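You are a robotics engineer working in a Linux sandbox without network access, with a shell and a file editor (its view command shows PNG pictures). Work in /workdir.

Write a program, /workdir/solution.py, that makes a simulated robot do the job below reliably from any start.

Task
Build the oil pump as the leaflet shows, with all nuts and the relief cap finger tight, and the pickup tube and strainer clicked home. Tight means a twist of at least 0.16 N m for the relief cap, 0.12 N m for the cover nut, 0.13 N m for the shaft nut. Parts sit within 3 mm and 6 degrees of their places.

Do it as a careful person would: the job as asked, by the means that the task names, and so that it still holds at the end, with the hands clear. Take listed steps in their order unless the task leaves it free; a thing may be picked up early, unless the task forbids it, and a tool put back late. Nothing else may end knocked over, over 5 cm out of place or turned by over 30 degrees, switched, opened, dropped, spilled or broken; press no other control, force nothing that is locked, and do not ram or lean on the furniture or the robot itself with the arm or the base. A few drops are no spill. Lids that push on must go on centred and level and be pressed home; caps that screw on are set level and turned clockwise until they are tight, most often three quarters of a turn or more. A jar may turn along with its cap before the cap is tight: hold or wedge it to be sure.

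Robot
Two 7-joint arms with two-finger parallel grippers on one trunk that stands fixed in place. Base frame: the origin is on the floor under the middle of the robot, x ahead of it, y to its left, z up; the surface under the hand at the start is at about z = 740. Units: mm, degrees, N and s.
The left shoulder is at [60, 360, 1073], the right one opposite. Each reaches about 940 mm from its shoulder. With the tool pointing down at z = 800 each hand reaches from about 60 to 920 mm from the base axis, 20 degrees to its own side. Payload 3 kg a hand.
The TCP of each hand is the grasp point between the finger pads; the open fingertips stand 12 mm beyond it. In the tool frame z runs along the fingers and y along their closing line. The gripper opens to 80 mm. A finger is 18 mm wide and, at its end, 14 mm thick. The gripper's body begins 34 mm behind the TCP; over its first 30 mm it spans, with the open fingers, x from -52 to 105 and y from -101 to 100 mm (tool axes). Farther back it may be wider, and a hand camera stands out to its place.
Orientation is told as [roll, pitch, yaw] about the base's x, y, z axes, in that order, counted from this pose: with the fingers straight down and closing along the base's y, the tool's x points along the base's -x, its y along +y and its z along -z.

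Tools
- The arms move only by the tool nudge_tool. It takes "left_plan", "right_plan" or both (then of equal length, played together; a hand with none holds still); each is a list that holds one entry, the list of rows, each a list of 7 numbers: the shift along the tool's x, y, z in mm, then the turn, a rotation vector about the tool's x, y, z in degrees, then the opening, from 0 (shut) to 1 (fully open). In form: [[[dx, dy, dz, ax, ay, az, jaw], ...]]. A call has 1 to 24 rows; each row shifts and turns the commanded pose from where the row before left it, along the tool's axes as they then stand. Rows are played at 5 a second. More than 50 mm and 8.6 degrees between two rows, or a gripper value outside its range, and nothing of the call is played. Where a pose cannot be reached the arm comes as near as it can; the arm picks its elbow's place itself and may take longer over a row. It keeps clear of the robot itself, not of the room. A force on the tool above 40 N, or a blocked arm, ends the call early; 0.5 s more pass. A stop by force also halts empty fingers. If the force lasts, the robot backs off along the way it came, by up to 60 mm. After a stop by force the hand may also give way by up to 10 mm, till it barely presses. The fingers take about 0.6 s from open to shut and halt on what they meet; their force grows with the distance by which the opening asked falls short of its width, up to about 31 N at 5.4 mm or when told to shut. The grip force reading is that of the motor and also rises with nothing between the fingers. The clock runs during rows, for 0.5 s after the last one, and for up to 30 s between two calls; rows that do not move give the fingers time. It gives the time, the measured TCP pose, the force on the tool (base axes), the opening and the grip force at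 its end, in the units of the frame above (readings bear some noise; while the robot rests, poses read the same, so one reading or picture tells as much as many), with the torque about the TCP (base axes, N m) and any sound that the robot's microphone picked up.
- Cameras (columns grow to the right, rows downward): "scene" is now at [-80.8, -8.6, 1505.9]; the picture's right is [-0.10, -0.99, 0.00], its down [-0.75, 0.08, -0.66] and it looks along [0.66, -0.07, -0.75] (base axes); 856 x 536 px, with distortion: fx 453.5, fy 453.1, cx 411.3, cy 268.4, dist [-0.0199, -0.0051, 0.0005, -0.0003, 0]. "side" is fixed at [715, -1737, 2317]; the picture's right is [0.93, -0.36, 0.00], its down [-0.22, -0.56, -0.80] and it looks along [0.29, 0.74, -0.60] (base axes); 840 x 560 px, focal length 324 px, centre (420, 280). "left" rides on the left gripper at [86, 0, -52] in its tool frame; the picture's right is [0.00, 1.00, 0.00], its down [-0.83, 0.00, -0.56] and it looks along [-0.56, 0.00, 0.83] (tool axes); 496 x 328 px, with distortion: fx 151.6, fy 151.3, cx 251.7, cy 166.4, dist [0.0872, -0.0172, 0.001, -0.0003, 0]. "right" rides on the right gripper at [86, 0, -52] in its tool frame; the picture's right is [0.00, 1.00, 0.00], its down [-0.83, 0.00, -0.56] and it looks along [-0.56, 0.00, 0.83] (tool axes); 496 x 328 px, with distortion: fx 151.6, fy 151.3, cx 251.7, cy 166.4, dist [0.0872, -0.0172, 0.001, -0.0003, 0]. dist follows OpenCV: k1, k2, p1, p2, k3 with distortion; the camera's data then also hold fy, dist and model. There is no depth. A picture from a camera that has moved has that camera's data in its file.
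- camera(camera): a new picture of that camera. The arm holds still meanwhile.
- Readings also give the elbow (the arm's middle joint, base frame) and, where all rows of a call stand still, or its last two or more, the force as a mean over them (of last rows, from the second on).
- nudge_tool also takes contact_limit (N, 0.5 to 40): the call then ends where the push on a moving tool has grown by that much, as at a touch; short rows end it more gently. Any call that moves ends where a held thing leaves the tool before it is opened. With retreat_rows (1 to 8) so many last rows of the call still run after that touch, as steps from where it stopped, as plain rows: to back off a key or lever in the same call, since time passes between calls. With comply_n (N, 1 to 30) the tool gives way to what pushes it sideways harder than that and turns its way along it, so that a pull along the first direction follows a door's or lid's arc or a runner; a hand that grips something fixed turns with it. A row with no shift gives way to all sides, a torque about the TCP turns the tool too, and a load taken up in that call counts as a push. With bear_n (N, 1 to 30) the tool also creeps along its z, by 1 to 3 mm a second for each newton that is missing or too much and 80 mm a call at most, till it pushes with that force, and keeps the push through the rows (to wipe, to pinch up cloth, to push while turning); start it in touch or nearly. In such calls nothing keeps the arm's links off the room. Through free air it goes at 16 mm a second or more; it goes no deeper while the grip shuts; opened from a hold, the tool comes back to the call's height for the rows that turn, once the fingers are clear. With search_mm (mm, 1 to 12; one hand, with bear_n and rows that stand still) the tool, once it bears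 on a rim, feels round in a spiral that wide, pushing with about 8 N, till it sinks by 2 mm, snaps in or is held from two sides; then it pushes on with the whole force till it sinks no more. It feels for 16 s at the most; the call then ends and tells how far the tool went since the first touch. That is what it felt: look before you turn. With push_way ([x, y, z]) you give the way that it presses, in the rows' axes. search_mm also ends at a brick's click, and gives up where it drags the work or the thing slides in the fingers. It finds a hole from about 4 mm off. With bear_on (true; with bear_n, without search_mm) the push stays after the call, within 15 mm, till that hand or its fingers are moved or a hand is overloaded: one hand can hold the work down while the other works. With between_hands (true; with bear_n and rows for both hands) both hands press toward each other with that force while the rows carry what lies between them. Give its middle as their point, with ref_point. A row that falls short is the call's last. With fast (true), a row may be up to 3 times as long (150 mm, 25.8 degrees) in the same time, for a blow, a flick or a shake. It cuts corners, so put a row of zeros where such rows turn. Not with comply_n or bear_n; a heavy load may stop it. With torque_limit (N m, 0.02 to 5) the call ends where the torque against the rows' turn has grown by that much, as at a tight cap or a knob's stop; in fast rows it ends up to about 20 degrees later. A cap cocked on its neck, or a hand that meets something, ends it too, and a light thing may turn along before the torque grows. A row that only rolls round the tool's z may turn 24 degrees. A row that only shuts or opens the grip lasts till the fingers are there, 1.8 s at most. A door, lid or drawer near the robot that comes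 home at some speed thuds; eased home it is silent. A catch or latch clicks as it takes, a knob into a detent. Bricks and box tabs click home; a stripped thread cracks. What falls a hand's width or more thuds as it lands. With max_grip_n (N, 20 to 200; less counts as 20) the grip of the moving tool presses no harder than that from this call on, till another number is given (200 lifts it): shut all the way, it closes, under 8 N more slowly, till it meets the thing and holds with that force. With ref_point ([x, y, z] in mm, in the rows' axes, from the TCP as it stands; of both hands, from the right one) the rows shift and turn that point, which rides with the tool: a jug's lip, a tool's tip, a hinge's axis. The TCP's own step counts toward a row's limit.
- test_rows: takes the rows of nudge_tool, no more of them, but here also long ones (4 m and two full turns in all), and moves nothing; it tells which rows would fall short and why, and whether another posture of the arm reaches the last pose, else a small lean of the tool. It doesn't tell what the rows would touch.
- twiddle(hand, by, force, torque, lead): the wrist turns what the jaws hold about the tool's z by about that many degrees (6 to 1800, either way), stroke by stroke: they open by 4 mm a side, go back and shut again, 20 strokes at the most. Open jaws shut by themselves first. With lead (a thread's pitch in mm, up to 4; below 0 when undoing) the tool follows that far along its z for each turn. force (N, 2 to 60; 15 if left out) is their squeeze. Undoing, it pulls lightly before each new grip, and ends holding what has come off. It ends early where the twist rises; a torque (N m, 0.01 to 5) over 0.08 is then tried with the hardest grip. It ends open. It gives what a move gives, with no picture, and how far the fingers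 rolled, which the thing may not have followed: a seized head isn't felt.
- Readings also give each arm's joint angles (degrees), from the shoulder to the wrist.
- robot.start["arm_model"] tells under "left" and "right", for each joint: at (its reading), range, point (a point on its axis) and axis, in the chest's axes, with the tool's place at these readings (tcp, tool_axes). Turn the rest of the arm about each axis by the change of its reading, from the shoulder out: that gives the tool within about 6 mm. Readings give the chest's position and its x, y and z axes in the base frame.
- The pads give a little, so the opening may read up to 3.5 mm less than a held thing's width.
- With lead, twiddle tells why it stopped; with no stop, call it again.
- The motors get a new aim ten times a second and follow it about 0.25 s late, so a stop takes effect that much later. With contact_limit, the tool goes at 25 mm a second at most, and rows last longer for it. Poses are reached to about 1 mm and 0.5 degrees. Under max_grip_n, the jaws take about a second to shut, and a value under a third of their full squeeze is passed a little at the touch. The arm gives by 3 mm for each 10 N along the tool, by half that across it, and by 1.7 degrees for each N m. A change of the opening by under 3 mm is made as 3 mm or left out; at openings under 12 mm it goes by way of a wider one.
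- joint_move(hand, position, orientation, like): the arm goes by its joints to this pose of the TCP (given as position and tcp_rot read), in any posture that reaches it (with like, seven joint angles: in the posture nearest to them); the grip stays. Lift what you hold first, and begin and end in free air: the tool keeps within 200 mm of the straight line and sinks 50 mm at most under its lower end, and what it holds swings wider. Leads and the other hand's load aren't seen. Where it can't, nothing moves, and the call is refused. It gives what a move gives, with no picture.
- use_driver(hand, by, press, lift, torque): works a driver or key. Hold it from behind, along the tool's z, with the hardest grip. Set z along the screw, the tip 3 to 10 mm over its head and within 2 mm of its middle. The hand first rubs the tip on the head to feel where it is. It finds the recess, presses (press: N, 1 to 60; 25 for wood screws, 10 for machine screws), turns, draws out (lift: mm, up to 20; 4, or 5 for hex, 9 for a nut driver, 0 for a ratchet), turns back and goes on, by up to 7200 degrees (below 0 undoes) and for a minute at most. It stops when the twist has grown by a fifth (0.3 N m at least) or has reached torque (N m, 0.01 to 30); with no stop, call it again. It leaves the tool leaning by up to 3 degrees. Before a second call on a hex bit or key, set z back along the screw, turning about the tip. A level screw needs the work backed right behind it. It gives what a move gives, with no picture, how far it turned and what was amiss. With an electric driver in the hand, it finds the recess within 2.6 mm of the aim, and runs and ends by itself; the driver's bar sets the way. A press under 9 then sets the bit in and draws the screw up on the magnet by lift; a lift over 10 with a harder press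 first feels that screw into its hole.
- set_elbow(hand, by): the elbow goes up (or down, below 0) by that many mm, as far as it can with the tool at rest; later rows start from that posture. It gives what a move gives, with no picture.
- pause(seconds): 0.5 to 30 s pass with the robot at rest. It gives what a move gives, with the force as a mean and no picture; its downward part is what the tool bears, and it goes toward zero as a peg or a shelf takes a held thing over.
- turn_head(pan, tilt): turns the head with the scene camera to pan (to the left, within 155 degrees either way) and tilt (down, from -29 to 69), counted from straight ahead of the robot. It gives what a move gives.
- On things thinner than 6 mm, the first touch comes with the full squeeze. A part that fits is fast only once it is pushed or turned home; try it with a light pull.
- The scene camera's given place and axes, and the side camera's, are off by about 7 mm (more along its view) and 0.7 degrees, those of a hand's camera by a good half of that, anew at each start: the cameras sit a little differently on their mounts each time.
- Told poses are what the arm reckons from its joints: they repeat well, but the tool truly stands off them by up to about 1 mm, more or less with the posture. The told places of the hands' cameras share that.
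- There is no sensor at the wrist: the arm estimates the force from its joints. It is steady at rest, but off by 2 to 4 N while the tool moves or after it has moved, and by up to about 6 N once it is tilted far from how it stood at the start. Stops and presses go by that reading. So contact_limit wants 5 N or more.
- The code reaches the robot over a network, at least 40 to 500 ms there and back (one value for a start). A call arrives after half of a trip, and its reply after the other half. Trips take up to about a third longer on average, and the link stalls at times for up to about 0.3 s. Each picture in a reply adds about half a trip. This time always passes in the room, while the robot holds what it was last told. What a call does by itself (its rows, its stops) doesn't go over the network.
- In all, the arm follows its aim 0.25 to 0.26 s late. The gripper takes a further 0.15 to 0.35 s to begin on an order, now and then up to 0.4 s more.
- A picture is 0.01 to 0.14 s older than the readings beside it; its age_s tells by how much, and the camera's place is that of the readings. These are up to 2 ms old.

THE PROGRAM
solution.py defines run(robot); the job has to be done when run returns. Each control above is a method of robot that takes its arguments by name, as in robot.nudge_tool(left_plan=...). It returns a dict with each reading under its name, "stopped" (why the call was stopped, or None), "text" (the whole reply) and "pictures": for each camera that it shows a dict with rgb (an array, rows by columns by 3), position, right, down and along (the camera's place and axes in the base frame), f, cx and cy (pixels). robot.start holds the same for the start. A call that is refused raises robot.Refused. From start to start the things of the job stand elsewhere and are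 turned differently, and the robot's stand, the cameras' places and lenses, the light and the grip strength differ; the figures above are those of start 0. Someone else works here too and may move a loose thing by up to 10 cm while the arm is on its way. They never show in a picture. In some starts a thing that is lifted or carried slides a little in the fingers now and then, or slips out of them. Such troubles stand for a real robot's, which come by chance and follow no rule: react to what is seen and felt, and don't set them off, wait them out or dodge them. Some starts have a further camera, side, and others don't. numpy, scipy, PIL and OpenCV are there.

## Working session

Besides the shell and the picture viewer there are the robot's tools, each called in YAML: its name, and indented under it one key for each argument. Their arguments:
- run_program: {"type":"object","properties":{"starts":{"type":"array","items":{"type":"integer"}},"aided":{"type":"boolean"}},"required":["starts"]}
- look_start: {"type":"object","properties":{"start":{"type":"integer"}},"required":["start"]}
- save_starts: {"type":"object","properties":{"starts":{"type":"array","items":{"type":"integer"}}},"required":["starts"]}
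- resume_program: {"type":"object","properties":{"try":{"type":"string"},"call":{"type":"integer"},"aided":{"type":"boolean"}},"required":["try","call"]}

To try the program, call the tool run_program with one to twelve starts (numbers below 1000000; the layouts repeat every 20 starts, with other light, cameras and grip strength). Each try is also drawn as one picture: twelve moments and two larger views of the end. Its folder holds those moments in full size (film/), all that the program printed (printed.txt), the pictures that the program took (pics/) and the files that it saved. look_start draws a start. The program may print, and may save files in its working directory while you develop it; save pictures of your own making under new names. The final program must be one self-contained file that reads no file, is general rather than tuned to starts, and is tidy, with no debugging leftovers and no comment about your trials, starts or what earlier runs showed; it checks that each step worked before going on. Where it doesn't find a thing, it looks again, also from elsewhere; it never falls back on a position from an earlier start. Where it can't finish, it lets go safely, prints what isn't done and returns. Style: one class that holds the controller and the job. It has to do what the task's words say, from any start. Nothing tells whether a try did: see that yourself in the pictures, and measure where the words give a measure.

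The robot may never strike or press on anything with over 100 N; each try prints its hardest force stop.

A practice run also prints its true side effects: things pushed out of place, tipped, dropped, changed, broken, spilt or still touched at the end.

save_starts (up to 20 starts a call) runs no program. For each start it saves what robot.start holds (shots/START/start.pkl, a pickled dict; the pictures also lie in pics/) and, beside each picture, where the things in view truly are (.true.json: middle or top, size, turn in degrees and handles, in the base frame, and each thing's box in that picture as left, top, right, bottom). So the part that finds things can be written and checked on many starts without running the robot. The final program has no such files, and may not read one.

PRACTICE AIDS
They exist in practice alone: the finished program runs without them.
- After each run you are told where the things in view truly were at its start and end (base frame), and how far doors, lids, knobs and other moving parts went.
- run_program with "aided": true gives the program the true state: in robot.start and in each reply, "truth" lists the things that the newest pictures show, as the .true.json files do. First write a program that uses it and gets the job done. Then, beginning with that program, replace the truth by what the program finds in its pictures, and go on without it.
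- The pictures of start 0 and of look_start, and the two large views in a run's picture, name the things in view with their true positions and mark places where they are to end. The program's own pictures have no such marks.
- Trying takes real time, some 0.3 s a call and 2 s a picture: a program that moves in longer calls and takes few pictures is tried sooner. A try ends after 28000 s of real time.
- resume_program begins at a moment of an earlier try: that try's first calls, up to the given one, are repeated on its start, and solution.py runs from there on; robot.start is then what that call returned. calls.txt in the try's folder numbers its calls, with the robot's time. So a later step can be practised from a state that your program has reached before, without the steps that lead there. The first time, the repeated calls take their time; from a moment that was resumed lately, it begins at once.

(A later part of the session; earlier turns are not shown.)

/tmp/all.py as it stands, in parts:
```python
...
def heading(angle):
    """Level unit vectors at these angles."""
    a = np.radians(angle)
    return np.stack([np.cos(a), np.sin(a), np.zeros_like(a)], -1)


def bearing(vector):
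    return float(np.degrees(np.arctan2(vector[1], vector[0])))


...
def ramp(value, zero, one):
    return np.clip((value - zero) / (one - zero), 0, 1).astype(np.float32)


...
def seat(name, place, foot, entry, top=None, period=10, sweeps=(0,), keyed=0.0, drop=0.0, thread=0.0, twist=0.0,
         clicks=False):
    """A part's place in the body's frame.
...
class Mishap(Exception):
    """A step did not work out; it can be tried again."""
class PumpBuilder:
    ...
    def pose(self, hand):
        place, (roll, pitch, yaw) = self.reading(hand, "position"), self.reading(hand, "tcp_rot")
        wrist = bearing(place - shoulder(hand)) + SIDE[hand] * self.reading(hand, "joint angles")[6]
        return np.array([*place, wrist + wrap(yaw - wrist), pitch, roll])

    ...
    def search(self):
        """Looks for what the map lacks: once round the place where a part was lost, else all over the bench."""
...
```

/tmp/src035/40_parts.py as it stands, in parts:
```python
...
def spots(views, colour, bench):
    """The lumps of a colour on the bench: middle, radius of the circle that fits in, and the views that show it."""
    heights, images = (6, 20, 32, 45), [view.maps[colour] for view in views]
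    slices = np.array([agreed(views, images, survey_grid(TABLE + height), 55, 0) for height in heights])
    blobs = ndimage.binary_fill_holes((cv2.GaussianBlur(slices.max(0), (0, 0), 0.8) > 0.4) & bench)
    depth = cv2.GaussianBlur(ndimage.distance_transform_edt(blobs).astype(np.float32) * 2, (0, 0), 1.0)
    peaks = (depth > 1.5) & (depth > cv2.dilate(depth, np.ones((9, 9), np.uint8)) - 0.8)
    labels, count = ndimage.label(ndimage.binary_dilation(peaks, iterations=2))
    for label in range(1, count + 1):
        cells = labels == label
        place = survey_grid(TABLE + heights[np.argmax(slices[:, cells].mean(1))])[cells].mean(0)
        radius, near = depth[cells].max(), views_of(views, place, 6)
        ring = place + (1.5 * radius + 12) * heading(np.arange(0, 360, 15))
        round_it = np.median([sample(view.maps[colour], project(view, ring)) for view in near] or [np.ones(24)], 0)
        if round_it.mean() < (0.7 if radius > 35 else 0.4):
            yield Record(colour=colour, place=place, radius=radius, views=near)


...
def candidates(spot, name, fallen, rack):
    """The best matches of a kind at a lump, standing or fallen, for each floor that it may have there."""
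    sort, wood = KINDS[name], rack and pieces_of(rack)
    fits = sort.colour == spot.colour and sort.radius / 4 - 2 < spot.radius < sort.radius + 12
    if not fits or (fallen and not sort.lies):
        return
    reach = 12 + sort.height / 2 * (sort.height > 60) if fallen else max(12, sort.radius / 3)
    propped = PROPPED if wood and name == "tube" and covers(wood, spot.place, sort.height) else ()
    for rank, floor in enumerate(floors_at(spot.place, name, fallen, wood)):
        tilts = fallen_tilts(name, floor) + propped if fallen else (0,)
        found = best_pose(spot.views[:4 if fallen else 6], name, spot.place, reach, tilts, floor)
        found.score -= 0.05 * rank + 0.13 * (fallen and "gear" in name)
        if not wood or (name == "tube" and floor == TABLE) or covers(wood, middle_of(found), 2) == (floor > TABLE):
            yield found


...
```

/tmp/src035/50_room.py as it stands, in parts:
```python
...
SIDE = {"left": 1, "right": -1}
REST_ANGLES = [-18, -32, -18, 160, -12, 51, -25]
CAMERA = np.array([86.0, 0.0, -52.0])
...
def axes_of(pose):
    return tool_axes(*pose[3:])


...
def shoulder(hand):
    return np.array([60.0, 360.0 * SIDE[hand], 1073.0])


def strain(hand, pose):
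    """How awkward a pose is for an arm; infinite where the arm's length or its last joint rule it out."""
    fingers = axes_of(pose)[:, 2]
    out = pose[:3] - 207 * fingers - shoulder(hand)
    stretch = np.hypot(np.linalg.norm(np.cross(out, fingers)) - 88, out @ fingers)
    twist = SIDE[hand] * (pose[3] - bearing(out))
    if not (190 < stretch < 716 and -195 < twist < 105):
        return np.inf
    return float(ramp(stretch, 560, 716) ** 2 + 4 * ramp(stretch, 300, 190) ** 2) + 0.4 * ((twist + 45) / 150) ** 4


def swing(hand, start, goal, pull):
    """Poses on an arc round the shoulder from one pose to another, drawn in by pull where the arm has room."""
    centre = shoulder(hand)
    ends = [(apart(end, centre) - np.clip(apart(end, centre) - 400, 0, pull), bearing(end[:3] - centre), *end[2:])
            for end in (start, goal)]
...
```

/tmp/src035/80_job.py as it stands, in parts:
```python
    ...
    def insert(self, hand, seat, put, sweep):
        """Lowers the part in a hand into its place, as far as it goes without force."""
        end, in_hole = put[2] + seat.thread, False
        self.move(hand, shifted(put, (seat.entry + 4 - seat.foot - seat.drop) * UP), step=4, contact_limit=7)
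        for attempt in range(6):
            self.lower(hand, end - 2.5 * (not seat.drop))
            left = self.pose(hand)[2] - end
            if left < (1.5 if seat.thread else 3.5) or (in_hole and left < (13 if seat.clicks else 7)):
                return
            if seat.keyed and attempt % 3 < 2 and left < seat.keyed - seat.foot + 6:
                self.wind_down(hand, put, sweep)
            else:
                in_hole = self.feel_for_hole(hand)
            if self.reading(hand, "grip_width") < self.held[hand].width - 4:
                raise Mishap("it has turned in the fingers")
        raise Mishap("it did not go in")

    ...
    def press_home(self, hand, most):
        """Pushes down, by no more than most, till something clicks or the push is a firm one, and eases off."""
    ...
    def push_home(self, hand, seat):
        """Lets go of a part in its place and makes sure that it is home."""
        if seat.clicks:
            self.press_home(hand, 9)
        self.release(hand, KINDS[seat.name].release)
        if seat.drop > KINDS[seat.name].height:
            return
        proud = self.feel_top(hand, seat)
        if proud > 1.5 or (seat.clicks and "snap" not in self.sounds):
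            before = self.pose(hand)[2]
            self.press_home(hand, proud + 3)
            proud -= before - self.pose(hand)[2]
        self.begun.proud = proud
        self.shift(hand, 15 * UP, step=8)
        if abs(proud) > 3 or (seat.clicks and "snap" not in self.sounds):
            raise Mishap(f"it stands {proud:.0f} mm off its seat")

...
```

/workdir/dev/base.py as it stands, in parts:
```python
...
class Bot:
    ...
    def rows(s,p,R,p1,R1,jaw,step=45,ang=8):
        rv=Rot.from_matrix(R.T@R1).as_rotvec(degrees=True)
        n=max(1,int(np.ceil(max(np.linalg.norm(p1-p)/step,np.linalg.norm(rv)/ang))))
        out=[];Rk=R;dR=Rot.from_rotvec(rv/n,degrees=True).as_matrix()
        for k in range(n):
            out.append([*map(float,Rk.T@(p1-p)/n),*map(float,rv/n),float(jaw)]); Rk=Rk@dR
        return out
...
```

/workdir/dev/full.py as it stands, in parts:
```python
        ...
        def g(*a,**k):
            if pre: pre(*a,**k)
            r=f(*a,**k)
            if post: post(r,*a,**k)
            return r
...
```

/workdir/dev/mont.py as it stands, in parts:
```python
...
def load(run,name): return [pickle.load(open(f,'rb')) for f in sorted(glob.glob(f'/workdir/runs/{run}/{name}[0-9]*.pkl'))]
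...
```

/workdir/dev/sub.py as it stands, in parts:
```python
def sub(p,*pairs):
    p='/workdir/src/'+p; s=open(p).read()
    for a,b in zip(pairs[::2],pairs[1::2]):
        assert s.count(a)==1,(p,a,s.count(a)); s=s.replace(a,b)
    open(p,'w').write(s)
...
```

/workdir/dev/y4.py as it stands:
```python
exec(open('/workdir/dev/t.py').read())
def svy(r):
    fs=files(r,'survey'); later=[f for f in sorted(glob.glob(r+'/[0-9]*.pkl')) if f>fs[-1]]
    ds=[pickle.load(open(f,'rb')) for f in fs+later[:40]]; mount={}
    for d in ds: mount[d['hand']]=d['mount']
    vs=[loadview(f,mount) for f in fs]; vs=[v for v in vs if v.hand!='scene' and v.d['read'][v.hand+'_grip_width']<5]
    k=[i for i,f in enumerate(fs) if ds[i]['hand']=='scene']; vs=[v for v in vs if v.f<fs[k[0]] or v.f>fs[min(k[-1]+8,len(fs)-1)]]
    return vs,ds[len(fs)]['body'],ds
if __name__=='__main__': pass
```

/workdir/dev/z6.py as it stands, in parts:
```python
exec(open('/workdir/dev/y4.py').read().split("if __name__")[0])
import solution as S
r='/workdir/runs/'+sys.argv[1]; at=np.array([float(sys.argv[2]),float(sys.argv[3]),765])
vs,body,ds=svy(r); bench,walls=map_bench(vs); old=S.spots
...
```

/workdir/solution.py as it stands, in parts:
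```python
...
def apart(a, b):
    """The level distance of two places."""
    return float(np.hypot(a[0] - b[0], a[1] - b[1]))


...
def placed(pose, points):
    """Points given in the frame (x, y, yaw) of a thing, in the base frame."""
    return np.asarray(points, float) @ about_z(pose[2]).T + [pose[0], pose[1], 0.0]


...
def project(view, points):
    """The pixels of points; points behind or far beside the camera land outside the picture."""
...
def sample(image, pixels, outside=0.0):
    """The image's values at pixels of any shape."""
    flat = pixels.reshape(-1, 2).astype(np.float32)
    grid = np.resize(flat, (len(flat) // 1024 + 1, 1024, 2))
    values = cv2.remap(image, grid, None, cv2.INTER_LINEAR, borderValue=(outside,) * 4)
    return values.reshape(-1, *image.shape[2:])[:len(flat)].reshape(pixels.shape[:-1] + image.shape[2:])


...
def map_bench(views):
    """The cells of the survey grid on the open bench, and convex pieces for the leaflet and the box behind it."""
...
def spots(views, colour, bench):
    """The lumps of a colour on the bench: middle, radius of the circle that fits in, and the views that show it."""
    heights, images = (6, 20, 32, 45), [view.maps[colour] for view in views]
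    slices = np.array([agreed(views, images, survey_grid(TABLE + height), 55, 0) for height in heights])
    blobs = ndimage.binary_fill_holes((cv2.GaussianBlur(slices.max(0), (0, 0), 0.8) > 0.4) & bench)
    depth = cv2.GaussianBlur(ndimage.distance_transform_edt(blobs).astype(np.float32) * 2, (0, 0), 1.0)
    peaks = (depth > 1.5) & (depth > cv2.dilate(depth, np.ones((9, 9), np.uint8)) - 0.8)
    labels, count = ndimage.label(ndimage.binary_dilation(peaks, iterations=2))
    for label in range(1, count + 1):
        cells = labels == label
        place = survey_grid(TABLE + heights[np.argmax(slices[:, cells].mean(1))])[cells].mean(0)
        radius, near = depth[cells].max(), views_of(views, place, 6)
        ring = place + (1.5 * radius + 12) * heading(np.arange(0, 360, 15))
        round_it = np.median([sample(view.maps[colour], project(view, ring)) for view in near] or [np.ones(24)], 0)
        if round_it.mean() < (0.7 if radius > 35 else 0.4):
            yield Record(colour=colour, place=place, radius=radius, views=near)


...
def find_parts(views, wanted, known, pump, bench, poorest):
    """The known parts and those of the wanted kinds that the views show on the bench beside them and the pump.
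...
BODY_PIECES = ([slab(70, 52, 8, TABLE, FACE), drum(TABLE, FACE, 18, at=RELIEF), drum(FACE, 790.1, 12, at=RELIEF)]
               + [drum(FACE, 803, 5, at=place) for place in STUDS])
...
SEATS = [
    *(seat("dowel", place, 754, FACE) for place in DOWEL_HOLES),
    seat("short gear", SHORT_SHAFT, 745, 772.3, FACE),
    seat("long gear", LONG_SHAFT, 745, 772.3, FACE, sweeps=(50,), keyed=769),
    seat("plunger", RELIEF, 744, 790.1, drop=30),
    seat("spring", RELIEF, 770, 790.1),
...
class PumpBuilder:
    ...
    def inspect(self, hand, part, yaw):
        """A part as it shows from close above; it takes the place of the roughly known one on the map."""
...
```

View /workdir/v/a.png

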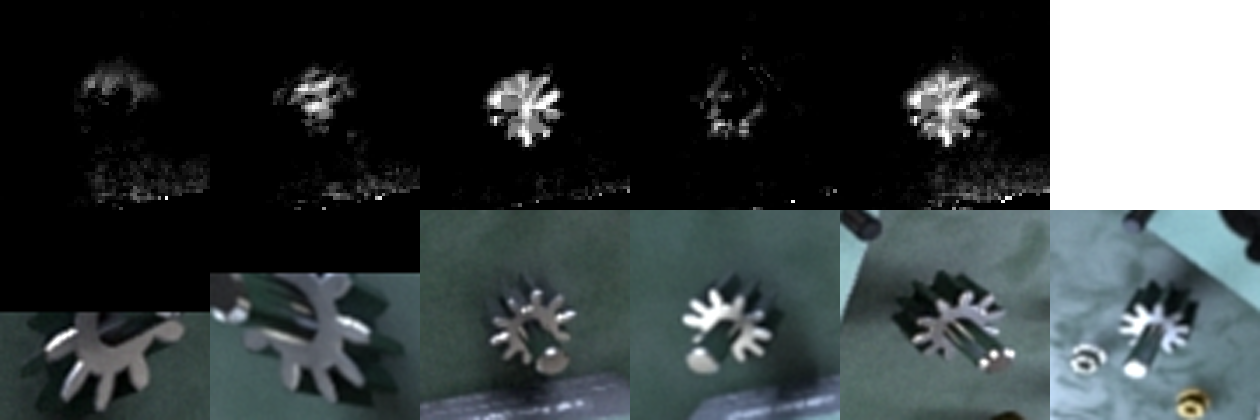

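```bash
cd /workdir && cat > dev/z7.py <<'E'
exec(open('/workdir/dev/y4.py').read().split("if __name__")[0])
import solution as S, inspect
src=inspect.getsource(S.spots).replace("        if round_it.mean()","        if apart(place,AT)<60: print(colour,place.round(),radius,round_it.mean(),[round(float(sample(v.maps[colour], project(v, ring)).mean()),2) for v in near])\n        if round_it.mean()")
S.AT=np.array([float(sys.argv[2]),float(sys.argv[3])]); exec(src,vars(S))
vs,body,ds=svy('/workdir/runs/'+sys.argv[1]); bench,walls=map_bench(vs)
f=S.find_parts(vs,['rack']+[s.name for s in SEATS],[],[placed(body,p) for p in BODY_PIECES],bench,.22)
E
python dev/z7.py 036_start331 567 -114
```

```text
grey [ 559. -116.  772.] 8.694631 0.41008648 [0.21, 0.33, 0.32, 0.52, 0.73, 0.57]
grey [ 578. -114.  772.] 5.942845 0.42383385 [0.1, 0.19, 0.65, 0.61, 0.32, 0.58]
```

```bash
cd /workdir && (python dev/z3.py 0 034 036 > /tmp/z3a0.txt & python dev/z3.py 1 034 036 > /tmp/z3a1.txt; wait); cat > /tmp/e.py <<'E'
exec(open('/workdir/dev/sub.py').read())
sub('40_parts.py','''        ring = place + (1.5 * radius + 12) * heading(np.arange(0, 360, 15))
        round_it = np.median([sample(view.maps[colour], project(view, ring)) for view in near] or [np.ones(24)], 0)
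        if round_it.mean() < (0.7 if radius > 35 else 0.4):
''','''        rings = np.array([place + (1.5 * radius + more) * heading(np.arange(0, 360, 15)) for more in (12, 26)])
        round_it = [sample(view.maps[colour], project(view, rings)) for view in near]
        if near and np.median(round_it, 0).mean(1).min() < (0.7 if radius > 35 else 0.4):
''','''0.05 * rank + 0.13 * (fallen and "gear" in name)''','''0.05 * rank + 0.13 * (fallen and "gear" in name) + 0.1 * (len(spot.views) == 1)''')
sub('50_room.py','''    """How awkward a pose is for an arm; infinite where the arm's length or its last joint rule it out."""
    fingers = axes_of(pose)[:, 2]
    out = pose[:3] - 207 * fingers - shoulder(hand)
    stretch = np.hypot(np.linalg.norm(np.cross(out, fingers)) - 88, out @ fingers)
    twist = SIDE[hand] * (pose[3] - bearing(out))
    if not (190 < stretch < 716 and -195 < twist < 105):
        return np.inf
    return float(ramp(stretch, 560, 716) ** 2 + 4 * ramp(stretch, 300, 190) ** 2) + 0.4 * ((twist + 45) / 150) ** 4
''','''    """How awkward a pose is for an arm; infinite where the arm's length or its last joint rule it out.

    It grows with the arm's stretch, with the twist of its last joint and where the wrist has to bend backward.
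    """
    fingers = axes_of(pose)[:, 2]
    out = pose[:3] - 207 * fingers - shoulder(hand)
    wrist = out @ fingers, np.linalg.norm(np.cross(out, fingers)) - 88
    stretch, twist = np.hypot(*wrist), SIDE[hand] * (pose[3] - bearing(out))
    if not (190 < stretch < 716 and -195 < twist < 105):
        return np.inf
    bend = bearing(wrist) - 12 - np.degrees(np.arccos((stretch + (FOREARM ** 2 - UPPER_ARM ** 2) / stretch) / 2 / FOREARM))
    return (float(ramp(stretch, 560, 716) ** 2 + 4 * ramp(stretch, 300, 190) ** 2 + 8 * ramp(bend, -18, -30))
            + 0.4 * ((twist + 45) / 150) ** 4)
''','''REST_ANGLES =''','''UPPER_ARM, FOREARM = 327.0, 393.0
REST_ANGLES =''')
sub('50_room.py','''    bend = bearing(wrist) - 12 - np.degrees(np.arccos((stretch + (FOREARM ** 2 - UPPER_ARM ** 2) / stretch) / 2 / FOREARM))
''','''    forearm = 12 + np.degrees(np.arccos((stretch ** 2 + FOREARM ** 2 - UPPER_ARM ** 2) / (2 * stretch * FOREARM)))
    bend = bearing(wrist) - forearm
''')
sub('80_job.py','''(in_hole and left < (13 if seat.clicks else 7))''','''(in_hole and left < (9 if seat.clicks else 7))''',
'''            self.press_home(hand, 9)
''','''            self.press_home(hand, 9)
            if "snap" not in self.sounds and self.pose(hand)[2] > self.begun.put[2] + 3:
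                raise Mishap("it did not click home")
''')
E
python /tmp/e.py; ./mk.sh dev/hook.py dev/full.py; (python dev/z3.py 0 034 036 > /tmp/z3b0.txt & python dev/z3.py 1 034 036 > /tmp/z3b1.txt; wait); paste -d'\n' <(sort /tmp/z3a?.txt) <(sort /tmp/z3b?.txt) | cut -c1-150
```

```text
Still running in the background as job /tmp/bash_jobs.1000/7cf3d6ac9f30 (pid 13344).
```

```bash
wc -l /tmp/z3??.txt; top -bn1 | head -12 | tail -6; cut -c1-150 /tmp/z3b0.txt
```

```text
  12 /tmp/z3a0.txt
  12 /tmp/z3a1.txt
   9 /tmp/z3b0.txt
   7 /tmp/z3b1.txt
  40 total
  PID USER      PR  NI    VIRT    RES    SHR S  %CPU  %MEM     TIME+ COMMAND
13421 agent     20   0 1156836 731104  51924 R 143.7  17.9   7:18.34 python3.13
13420 agent     20   0 1159260 733836  51784 R  49.5  18.0   7:29.58 python3.13
    1 root      10 -10   68016  14872   9916 S   0.0   0.4   5:20.43 process_a+
    2 root      20   0       0      0      0 S   0.0   0.0   0:00.01 kthreadd
    3 root      20   0       0      0      0 S   0.0   0.0   0:00.00 pool_work+
034_start202 24 19 34 low [('long gear', 0, 0.54)] rack [0.74]  
034_start211 24 19 34 low [('short gear', 0, 0.55)] rack [0.8]  
034_start213 24 19 112 low [('long gear', 0, 0.47)] rack [0.77]  
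034_start215 24 19 33 low [] rack [0.8]  
034_start217 24 19 33 low [] rack [0.77]  
034_start219 24 19 37 low [('short gear', 0, 0.53)] rack [0.79]  
036_start312 24 19 31 low [] rack [0.61]  
036_start314 24 19 35 low [] rack [0.78]  
036_start316 24 19 90 low [('long gear', 0, 0.55), ('short gear', 0, 0.51)] rack [0.7]  
```

```bash
cd /workdir; paste -d'\n' <(sort /tmp/z3a?.txt) <(sort /tmp/z3b?.txt) | sed 's/ rack \[.*\] / /; s/03._start//' | cut -c1-130
```

```text
202 24 19 41 low [('long gear', 0, 0.54)]  
202 24 19 34 low [('long gear', 0, 0.54)]  
207 24 19 48 low []  
207 24 19 38 low []  
211 24 19 39 low [('short gear', 0, 0.55)]  
211 24 19 34 low [('short gear', 0, 0.55)]  
212 24 19 35 low []  
212 24 19 30 low []  
213 24 18 97 low []  
213 24 19 112 low [('long gear', 0, 0.47)]  
214 24 19 40 low []  
214 24 19 42 low []  
215 24 19 37 low []  
215 24 19 33 low []  
216 24 19 33 low []  
216 24 19 37 low []  
217 24 19 28 low []  
217 24 19 33 low []  
218 24 19 106 low [('long gear', 0, 0.33)]  
218 24 19 109 low [('long gear', 0, 0.33)]  
219 24 19 32 low [('short gear', 0, 0.53)]  
219 24 19 37 low [('short gear', 0, 0.53)]  
227 24 19 99 low [('short gear', 0, 0.48)]  
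227 24 19 90 low [('short gear', 0, 0.48)]  
312 24 19 35 low []  
312 24 19 31 low []  
313 24 19 94 low [('long gear', 0, 0.47)]  
313 24 19 108 low [('long gear', 0, 0.47)]  
314 24 19 36 low []  
314 24 19 35 low []  
315 24 19 32 low []  
315 24 19 39 low []  
316 24 19 81 low [('long gear', 0, 0.55), ('short gear', 0, 0.51)]  
316 24 19 90 low [('long gear', 0, 0.55), ('short gear', 0, 0.51)]  
317 24 19 32 low [('long gear', 0, 0.53), ('short gear', 0, 0.52)] BAD [('short gear', 5)]
317 24 19 31 low [('long gear', 0, 0.53), ('short gear', 0, 0.52)] BAD [('short gear', 5)]
318 24 19 106 low [('long gear', 0, 0.4)]  
318 24 19 121 low [('long gear', 0, 0.4)]  
319 24 19 77 low [('short gear', 0, 0.49)]  
319 24 19 73 low [('short gear', 0, 0.49)]  
321 24 19 95 low [('short gear', 113, 0.52)]  
321 24 19 88 low [('short gear', 113, 0.52)]  
327 24 19 43 low []  
327 24 19 37 low []  
331 24 19 87 low [('short gear', 0, 0.26)] BAD [('short gear', 507)]
331 24 19 81 low [('short gear', 0, 0.48)]  
339 24 19 69 low [('short gear', 0, 0.46)]  
339 24 19 73 low [('short gear', 0, 0.46)]  
```

```bash
cd /workdir; python - <<'E'
import glob,pickle,re
for r in sorted(glob.glob('/workdir/runs/036_start*')):
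    T={}
    for f in sorted(glob.glob(r+'/*.pkl'))[-8:]:
        d=pickle.load(open(f,'rb'))
        for t in d['truth'] or []: T.setdefault(t['name'],{})[tuple(round(x/25) for x in t['centre'][:2]) if 'cover nut' in t['name'] else 0]=t['centre'][2]
    L=open(r+'/log.txt').read().splitlines(); tw=[]
    for i,l in enumerate(L):
        if l=='> tight':
            k=max(j for j in range(i) if L[j]=='> tighten'); rows=[x for x in L[k:i] if x.startswith('#')]
            M=lambda x:float(re.search(r' M(\S+)',x)[1]); ps=[j for j,x in enumerate(rows) if 'pause' in x]
            out=[]
            for j in ps:
                nx=[x for x in rows[j+1:j+3] if 'nudge' in x]
                if nx:
                    h=nx[0].split()[3]
                    if rows[j].split()[3]==h: out.append(round(M(rows[j])-M(nx[0]),2))
            tw.append(max(out))
    print(r[-3:],{k[:9]:list(v.values()) for k,v in T.items() if k in('shaft nut','drive gear','relief cap','cover nut')},tw)
E
```

```text
312 {'drive gea': [822.0], 'relief ca': [796.0], 'cover nut': [796.0, 796.0, 796.0, 796.0]} [0.83, 0.28, 0.39, 0.36, 0.29, 0.33]
313 {'drive gea': [822.0], 'relief ca': [796.0], 'cover nut': [796.0, 796.0, 796.0, 796.0]} [0.83, 0.22, 0.26, 0.3, 0.33, 0.49]
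314 {'drive gea': [822.0], 'relief ca': [796.0], 'cover nut': [796.0, 796.0, 796.0, 796.0]} [1.01, 0.35, 0.31, 0.31, 0.37, 0.39]
315 {'drive gea': [822.0], 'relief ca': [796.0], 'cover nut': [796.0, 796.0, 796.0, 796.0]} [0.82, 0.23, 0.27, 0.42, 0.23, 0.53]
316 {'drive gea': [822.0], 'relief ca': [796.0], 'cover nut': [796.0, 796.0, 796.0, 796.0]} [0.77, 0.23, 0.18, 0.12, 0.14, 0.31]
317 {'drive gea': [822.0], 'relief ca': [796.0], 'cover nut': [796.0, 796.0, 796.0, 796.0]} [0.47, 0.28, 0.17, 0.18, 0.14, 0.52]
318 {'drive gea': [822.0], 'relief ca': [796.0], 'cover nut': [796.0, 796.0, 796.0, 796.0]} [0.68, 0.16, 0.14, 0.15, 0.19, 0.24]
319 {'drive gea': [822.0], 'relief ca': [796.0], 'cover nut': [796.0, 796.0, 796.0, 796.0]} [0.55, 0.16, 0.2, 0.1, 0.15, 0.35]
321 {'drive gea': [822.0], 'relief ca': [796.0], 'cover nut': [796.0, 796.0, 796.0, 796.0]} [0.67, 0.43, 0.25, 0.18, 0.28, 0.43]
327 {'drive gea': [822.0], 'relief ca': [796.0], 'cover nut': [796.0, 796.0, 796.0, 796.0]} [0.75, 0.22, 0.27, 0.26, 0.2, 0.41]
331 {'drive gea': [822.0], 'relief ca': [796.0], 'cover nut': [796.0, 796.0, 796.0, 796.0]} [0.53, 0.22, 0.19, 0.21, 0.25, 0.28]
339 {'drive gea': [822.0], 'relief ca': [796.0], 'cover nut': [796.0, 796.0, 796.0, 796.0]} [0.75, 0.2, 0.3, 0.24, 0.32, 0.47]
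```

```bash
cd /workdir; cat > dev/tw.py <<'E'
import glob,re,sys,ast
for r in sys.argv[1:]:
    L=open(f'/workdir/runs/{r}/log.txt').read().splitlines(); n=0
    for i,l in enumerate(L):
        if l=='> tight':
            n+=1
            if n in(1,6): continue
            k=max(j for j in range(i) if L[j]=='> tighten'); o=[]; lastp=False
            for x in L[k:i]:
                m=re.match(r'#(\d+) t\S+ (\S+) ([lr]) (\[.*?\]) (\[.*?\]) F(\[.*?\]) M(\S+) w(\S+) g(\S+)',x)
                if not m: continue
                if 'pause' in m[2]:
                    if lastp: lastp=False; continue
                    lastp=True; hand=m[3]
                    if m[3]!=H: lastp=False; continue
                else: H=m[3]; lastp=False
                o.append(('P' if 'pause' in m[2] else '')+(f"o{float(m[7]):.2f}" if m[9]=='0' else f"{ast.literal_eval(m[5])[2]:.0f}:{float(m[7]):.2f}/{m[8]}"))
                if m[9]!='0': g=m[9]
            print(r[-3:],n,'g'+g,' '.join(o[-15:]))
E
python dev/tw.py 036_start316 036_start318 036_start319 036_start317 036_start312
```

```text
316 2 g31 -91:0.06/15.5 -103:0.06/15.5 o0.03 o0.14 -55:0.04/15.5 -67:0.12/15.5 -79:-0.01/15.5 -91:0.06/15.5 -103:0.14/15.5 o0.15 o0.03 -55:0.15/15.5 -66:0.39/15.8 P-66:0.24/15.8 o0.01
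316 3 g32 o-0.23 175:0.00/15.3 P175:0.01/15.3 o-0.10 163:-0.15/15.3 151:-0.08/15.3 139:-0.20/15.5 127:-0.20/15.3 o-0.22 o0.08 175:0.08/15.1 164:0.18/15.5 151:0.28/16.8 P151:0.19/16.8 o0.01
316 4 g31 -4:-0.21/15.1 o-0.18 o-0.14 44:-0.16/15.1 33:-0.10/15.1 20:-0.30/15.1 8:-0.19/15.1 -4:-0.13/15.1 o-0.11 o0.02 45:0.07/15.1 33:0.10/15.5 21:-0.01/16.8 P21:-0.20/16.8 o-0.32
316 5 g31 o-0.12 o-0.05 44:-0.09/15.3 33:-0.20/15.3 21:-0.25/15.3 9:-0.25/15.3 -3:-0.07/15.3 o-0.16 o-0.12 45:0.16/15.5 P45:0.10/15.5 o-0.04 33:0.26/16.0 P33:-0.01/16.0 o-0.15
318 2 g26 o0.12 o0.10 -166:0.08/15.5 -178:0.08/15.5 170:0.11/15.5 158:0.11/15.5 146:0.16/15.5 o0.16 o-0.01 -165:0.13/15.5 P-166:0.00/15.5 o-0.07 -177:0.21/16.2 P-177:0.09/16.2 o-0.07
318 3 g26 o0.19 41:0.16/15.1 29:0.08/15.1 16:0.14/15.1 o0.08 o0.03 65:0.28/15.1 P65:0.18/15.1 o0.18 53:0.40/16.2 P53:0.26/16.2 o0.18 41:0.27/17.3 P41:0.24/17.3 o0.10
318 4 g26 66:0.18/15.5 o0.16 o0.15 114:0.07/15.1 102:-0.06/15.1 90:-0.01/15.1 79:0.04/15.1 66:0.18/15.1 o0.15 o0.06 114:0.09/15.1 102:0.16/15.1 91:0.36/15.8 P91:0.26/15.8 o0.11
318 5 g26 o0.14 o0.00 115:0.00/15.1 103:0.00/15.1 91:0.10/15.1 79:0.09/15.1 67:0.02/15.1 o0.04 o0.01 115:0.22/15.1 P115:0.14/15.1 o0.08 104:0.38/15.8 P103:0.24/15.8 o0.05
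319 2 g27 o0.00 o-0.05 -49:-0.04/15.6 -62:-0.08/15.6 -74:-0.02/15.6 -85:0.04/15.6 -98:-0.06/15.6 o-0.05 o0.00 -49:0.13/15.6 P-49:0.09/15.6 o-0.07 -61:0.22/16.2 P-61:0.07/16.2 o-0.08
319 3 g26 o0.25 o0.17 -179:0.13/15.6 169:0.10/15.6 157:-0.02/15.6 145:0.17/15.6 133:0.17/15.6 o0.25 o0.02 -178:0.19/15.3 P-179:0.19/15.3 o0.07 170:0.36/15.9 P170:0.25/15.9 o0.05
319 4 g27 o0.16 o0.07 52:0.01/15.3 40:0.00/15.3 28:0.04/15.3 16:0.11/15.3 4:0.14/15.3 o0.14 o-0.03 52:0.21/15.3 P52:0.16/15.3 o0.07 40:0.44/15.9 P40:0.22/15.9 o0.12
319 5 g27 o0.10 o-0.10 -130:0.02/15.6 P-129:0.03/15.6 o0.04 -142:-0.17/15.6 -154:0.00/15.6 -166:-0.08/15.6 -178:-0.02/15.6 o0.00 o0.04 -129:0.15/15.6 -141:0.26/16.2 P-142:0.11/16.2 o-0.04
317 2 g32 64:0.09/15.6 52:-0.02/15.6 o0.00 o0.03 100:0.03/15.6 88:0.10/15.6 76:0.31/15.6 P76:0.24/15.6 o-0.04 64:0.27/16.7 P64:0.00/16.7 o-0.03 52:0.11/17.5 P52:0.08/17.5 o-0.06
317 3 g33 o-0.04 155:0.03/15.6 143:-0.01/15.6 131:0.00/15.6 119:0.02/15.6 107:0.00/15.6 o-0.05 o0.01 155:0.08/15.6 144:0.33/16.0 P144:0.17/16.0 o0.00 132:0.16/17.1 P131:0.14/17.1 o0.01
317 4 g32 13:0.06/15.6 1:0.04/15.6 -11:0.02/15.6 -23:0.01/15.6 o0.04 o0.01 25:0.17/15.6 P25:0.09/15.6 o0.05 14:0.32/15.6 P14:0.20/15.6 o0.02 2:0.17/16.7 P2:0.10/16.7 o-0.03
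317 5 g32 o-0.01 169:0.05/17.5 P169:-0.04/17.5 o-0.02 157:-0.04/17.1 P157:-0.07/17.1 o-0.02 o-0.02 -155:-0.16/16.0 -166:0.17/16.0 P-166:0.06/16.0 o-0.07 -179:0.22/17.1 P-179:0.13/17.1 o-0.01
312 2 g37 111:-0.14/15.5 99:-0.11/15.5 87:-0.16/15.5 75:-0.09/15.5 o-0.11 o-0.18 123:0.03/15.5 P123:-0.08/15.5 o-0.16 111:0.38/15.5 P111:0.23/15.5 o-0.05 99:0.18/16.7 P99:0.03/16.7 o-0.14
312 3 g37 -20:0.06/15.5 -32:0.08/15.5 -44:0.35/15.5 -56:0.40/15.5 o0.20 o0.00 -7:0.55/15.5 P-8:0.42/15.5 o0.30 -19:0.50/15.5 P-19:0.55/15.5 o0.16 -31:0.38/17.1 P-32:0.20/17.1 o0.03
312 4 g37 P19:-0.16/15.5 o-0.16 6:-0.08/15.5 -6:-0.04/15.5 o-0.03 o-0.10 43:0.08/15.5 P43:-0.01/15.5 o-0.14 31:0.39/15.8 P31:0.29/15.8 o-0.07 19:0.25/17.1 P19:0.13/17.1 o-0.02
312 5 g37 30:-0.17/15.5 19:-0.18/15.5 7:-0.08/15.5 -5:-0.25/15.5 o-0.12 o-0.27 43:-0.09/15.2 P43:-0.05/15.2 o-0.19 32:0.32/15.2 P31:0.16/15.2 o-0.13 19:0.06/16.7 P19:0.02/16.7 o-0.15
```

```bash
cd /workdir; ls; wc -l src/*.py; grep -n "def " src/80_job.py; diff -r /tmp/src035 src
```

```text
dev
mk.sh
pics
runs
shots
solution.py
src
start0
v
   68 src/10_geom.py
  173 src/20_pic.py
   64 src/30_body.py
  379 src/40_parts.py
  129 src/45_close.py
  184 src/50_room.py
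  223 src/60_plan.py
  191 src/70_control.py
  127 src/75_find.py
  404 src/80_job.py
 1942 total
3:    def seat_goal(self, seat):
9:    def free_spots(self, part, near):
23:    def stopovers(self, part, near, rough=False):
29:    def room(self, but, turn=0):
32:    def next_move(self, part, hands=HANDS):
55:    def best_move(self, parts):
60:    def gets_hemmed_in(self, part):
65:    def frees(self, other, part):
69:    def choose(self, seat):
87:    def fetch(self, seat):
104:    def hover(self, plan):
111:    def grasp(self, plan):
130:    def release(self, hand, opening):
135:    def set_down(self, hand, goal, yaw):
147:    def recover(self, hand):
164:    def feel_for_hole(self, hand):
171:    def wind_down(self, hand, put, sweep):
181:    def insert(self, hand, seat, put, sweep):
198:    def feel_top(self, hand, seat):
214:    def press_home(self, hand, most):
223:    def push_home(self, hand, seat):
242:    def take_again(self, seat):
256:    def fit(self, seat):
281:    def run_down(self, hand, seat, put, sweep, next_yaw):
286:        def turned_on(pose, angle):
305:    def tighten(self, hand, seat, start, sweep, strokes, bracing=None):
338:    def brace(self, way):
347:    def screw(self, hand, seat, put, sweep, fresh):
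367:    def plan_bracing(self):
377:    def attempt(self, step, name):
391:    def build(self):
403:def run(robot):
diff -r /tmp/src035/40_parts.py src/40_parts.py
293,295c293,295
<         ring = place + (1.5 * radius + 12) * heading(np.arange(0, 360, 15))
<         round_it = np.median([sample(view.maps[colour], project(view, ring)) for view in near] or [np.ones(24)], 0)
<         if round_it.mean() < (0.7 if radius > 35 else 0.4):
---
>         rings = np.array([place + (1.5 * radius + more) * heading(np.arange(0, 360, 15)) for more in (12, 26)])
>         round_it = [sample(view.maps[colour], project(view, rings)) for view in near]
>         if near and np.median(round_it, 0).mean(1).min() < (0.7 if radius > 35 else 0.4):
319c319
<         found.score -= 0.05 * rank + 0.13 * (fallen and "gear" in name)
---
>         found.score -= 0.05 * rank + 0.13 * (fallen and "gear" in name) + 0.1 * (len(spot.views) == 1)
diff -r /tmp/src035/50_room.py src/50_room.py
5a6
> UPPER_ARM, FOREARM = 327.0, 393.0
66c67,70
<     """How awkward a pose is for an arm; infinite where the arm's length or its last joint rule it out."""
---
>     """How awkward a pose is for an arm; infinite where the arm's length or its last joint rule it out.
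> 
>     It grows with the arm's stretch, with the twist of its last joint and where the wrist has to bend backward.
>     """
69,70c73,74
<     stretch = np.hypot(np.linalg.norm(np.cross(out, fingers)) - 88, out @ fingers)
<     twist = SIDE[hand] * (pose[3] - bearing(out))
---
>     wrist = out @ fingers, np.linalg.norm(np.cross(out, fingers)) - 88
>     stretch, twist = np.hypot(*wrist), SIDE[hand] * (pose[3] - bearing(out))
73c77,80
<     return float(ramp(stretch, 560, 716) ** 2 + 4 * ramp(stretch, 300, 190) ** 2) + 0.4 * ((twist + 45) / 150) ** 4
---
>     forearm = 12 + np.degrees(np.arccos((stretch ** 2 + FOREARM ** 2 - UPPER_ARM ** 2) / (2 * stretch * FOREARM)))
>     bend = bearing(wrist) - forearm
>     return (float(ramp(stretch, 560, 716) ** 2 + 4 * ramp(stretch, 300, 190) ** 2 + 8 * ramp(bend, -18, -30))
>             + 0.4 * ((twist + 45) / 150) ** 4)
diff -r /tmp/src035/80_job.py src/80_job.py
188c188
<             if left < (1.5 if seat.thread else 3.5) or (in_hole and left < (13 if seat.clicks else 7)):
---
>             if left < (1.5 if seat.thread else 3.5) or (in_hole and left < (9 if seat.clicks else 7)):
226a227,228
>             if "snap" not in self.sounds and self.pose(hand)[2] > self.begun.put[2] + 3:
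>                 raise Mishap("it did not click home")
```

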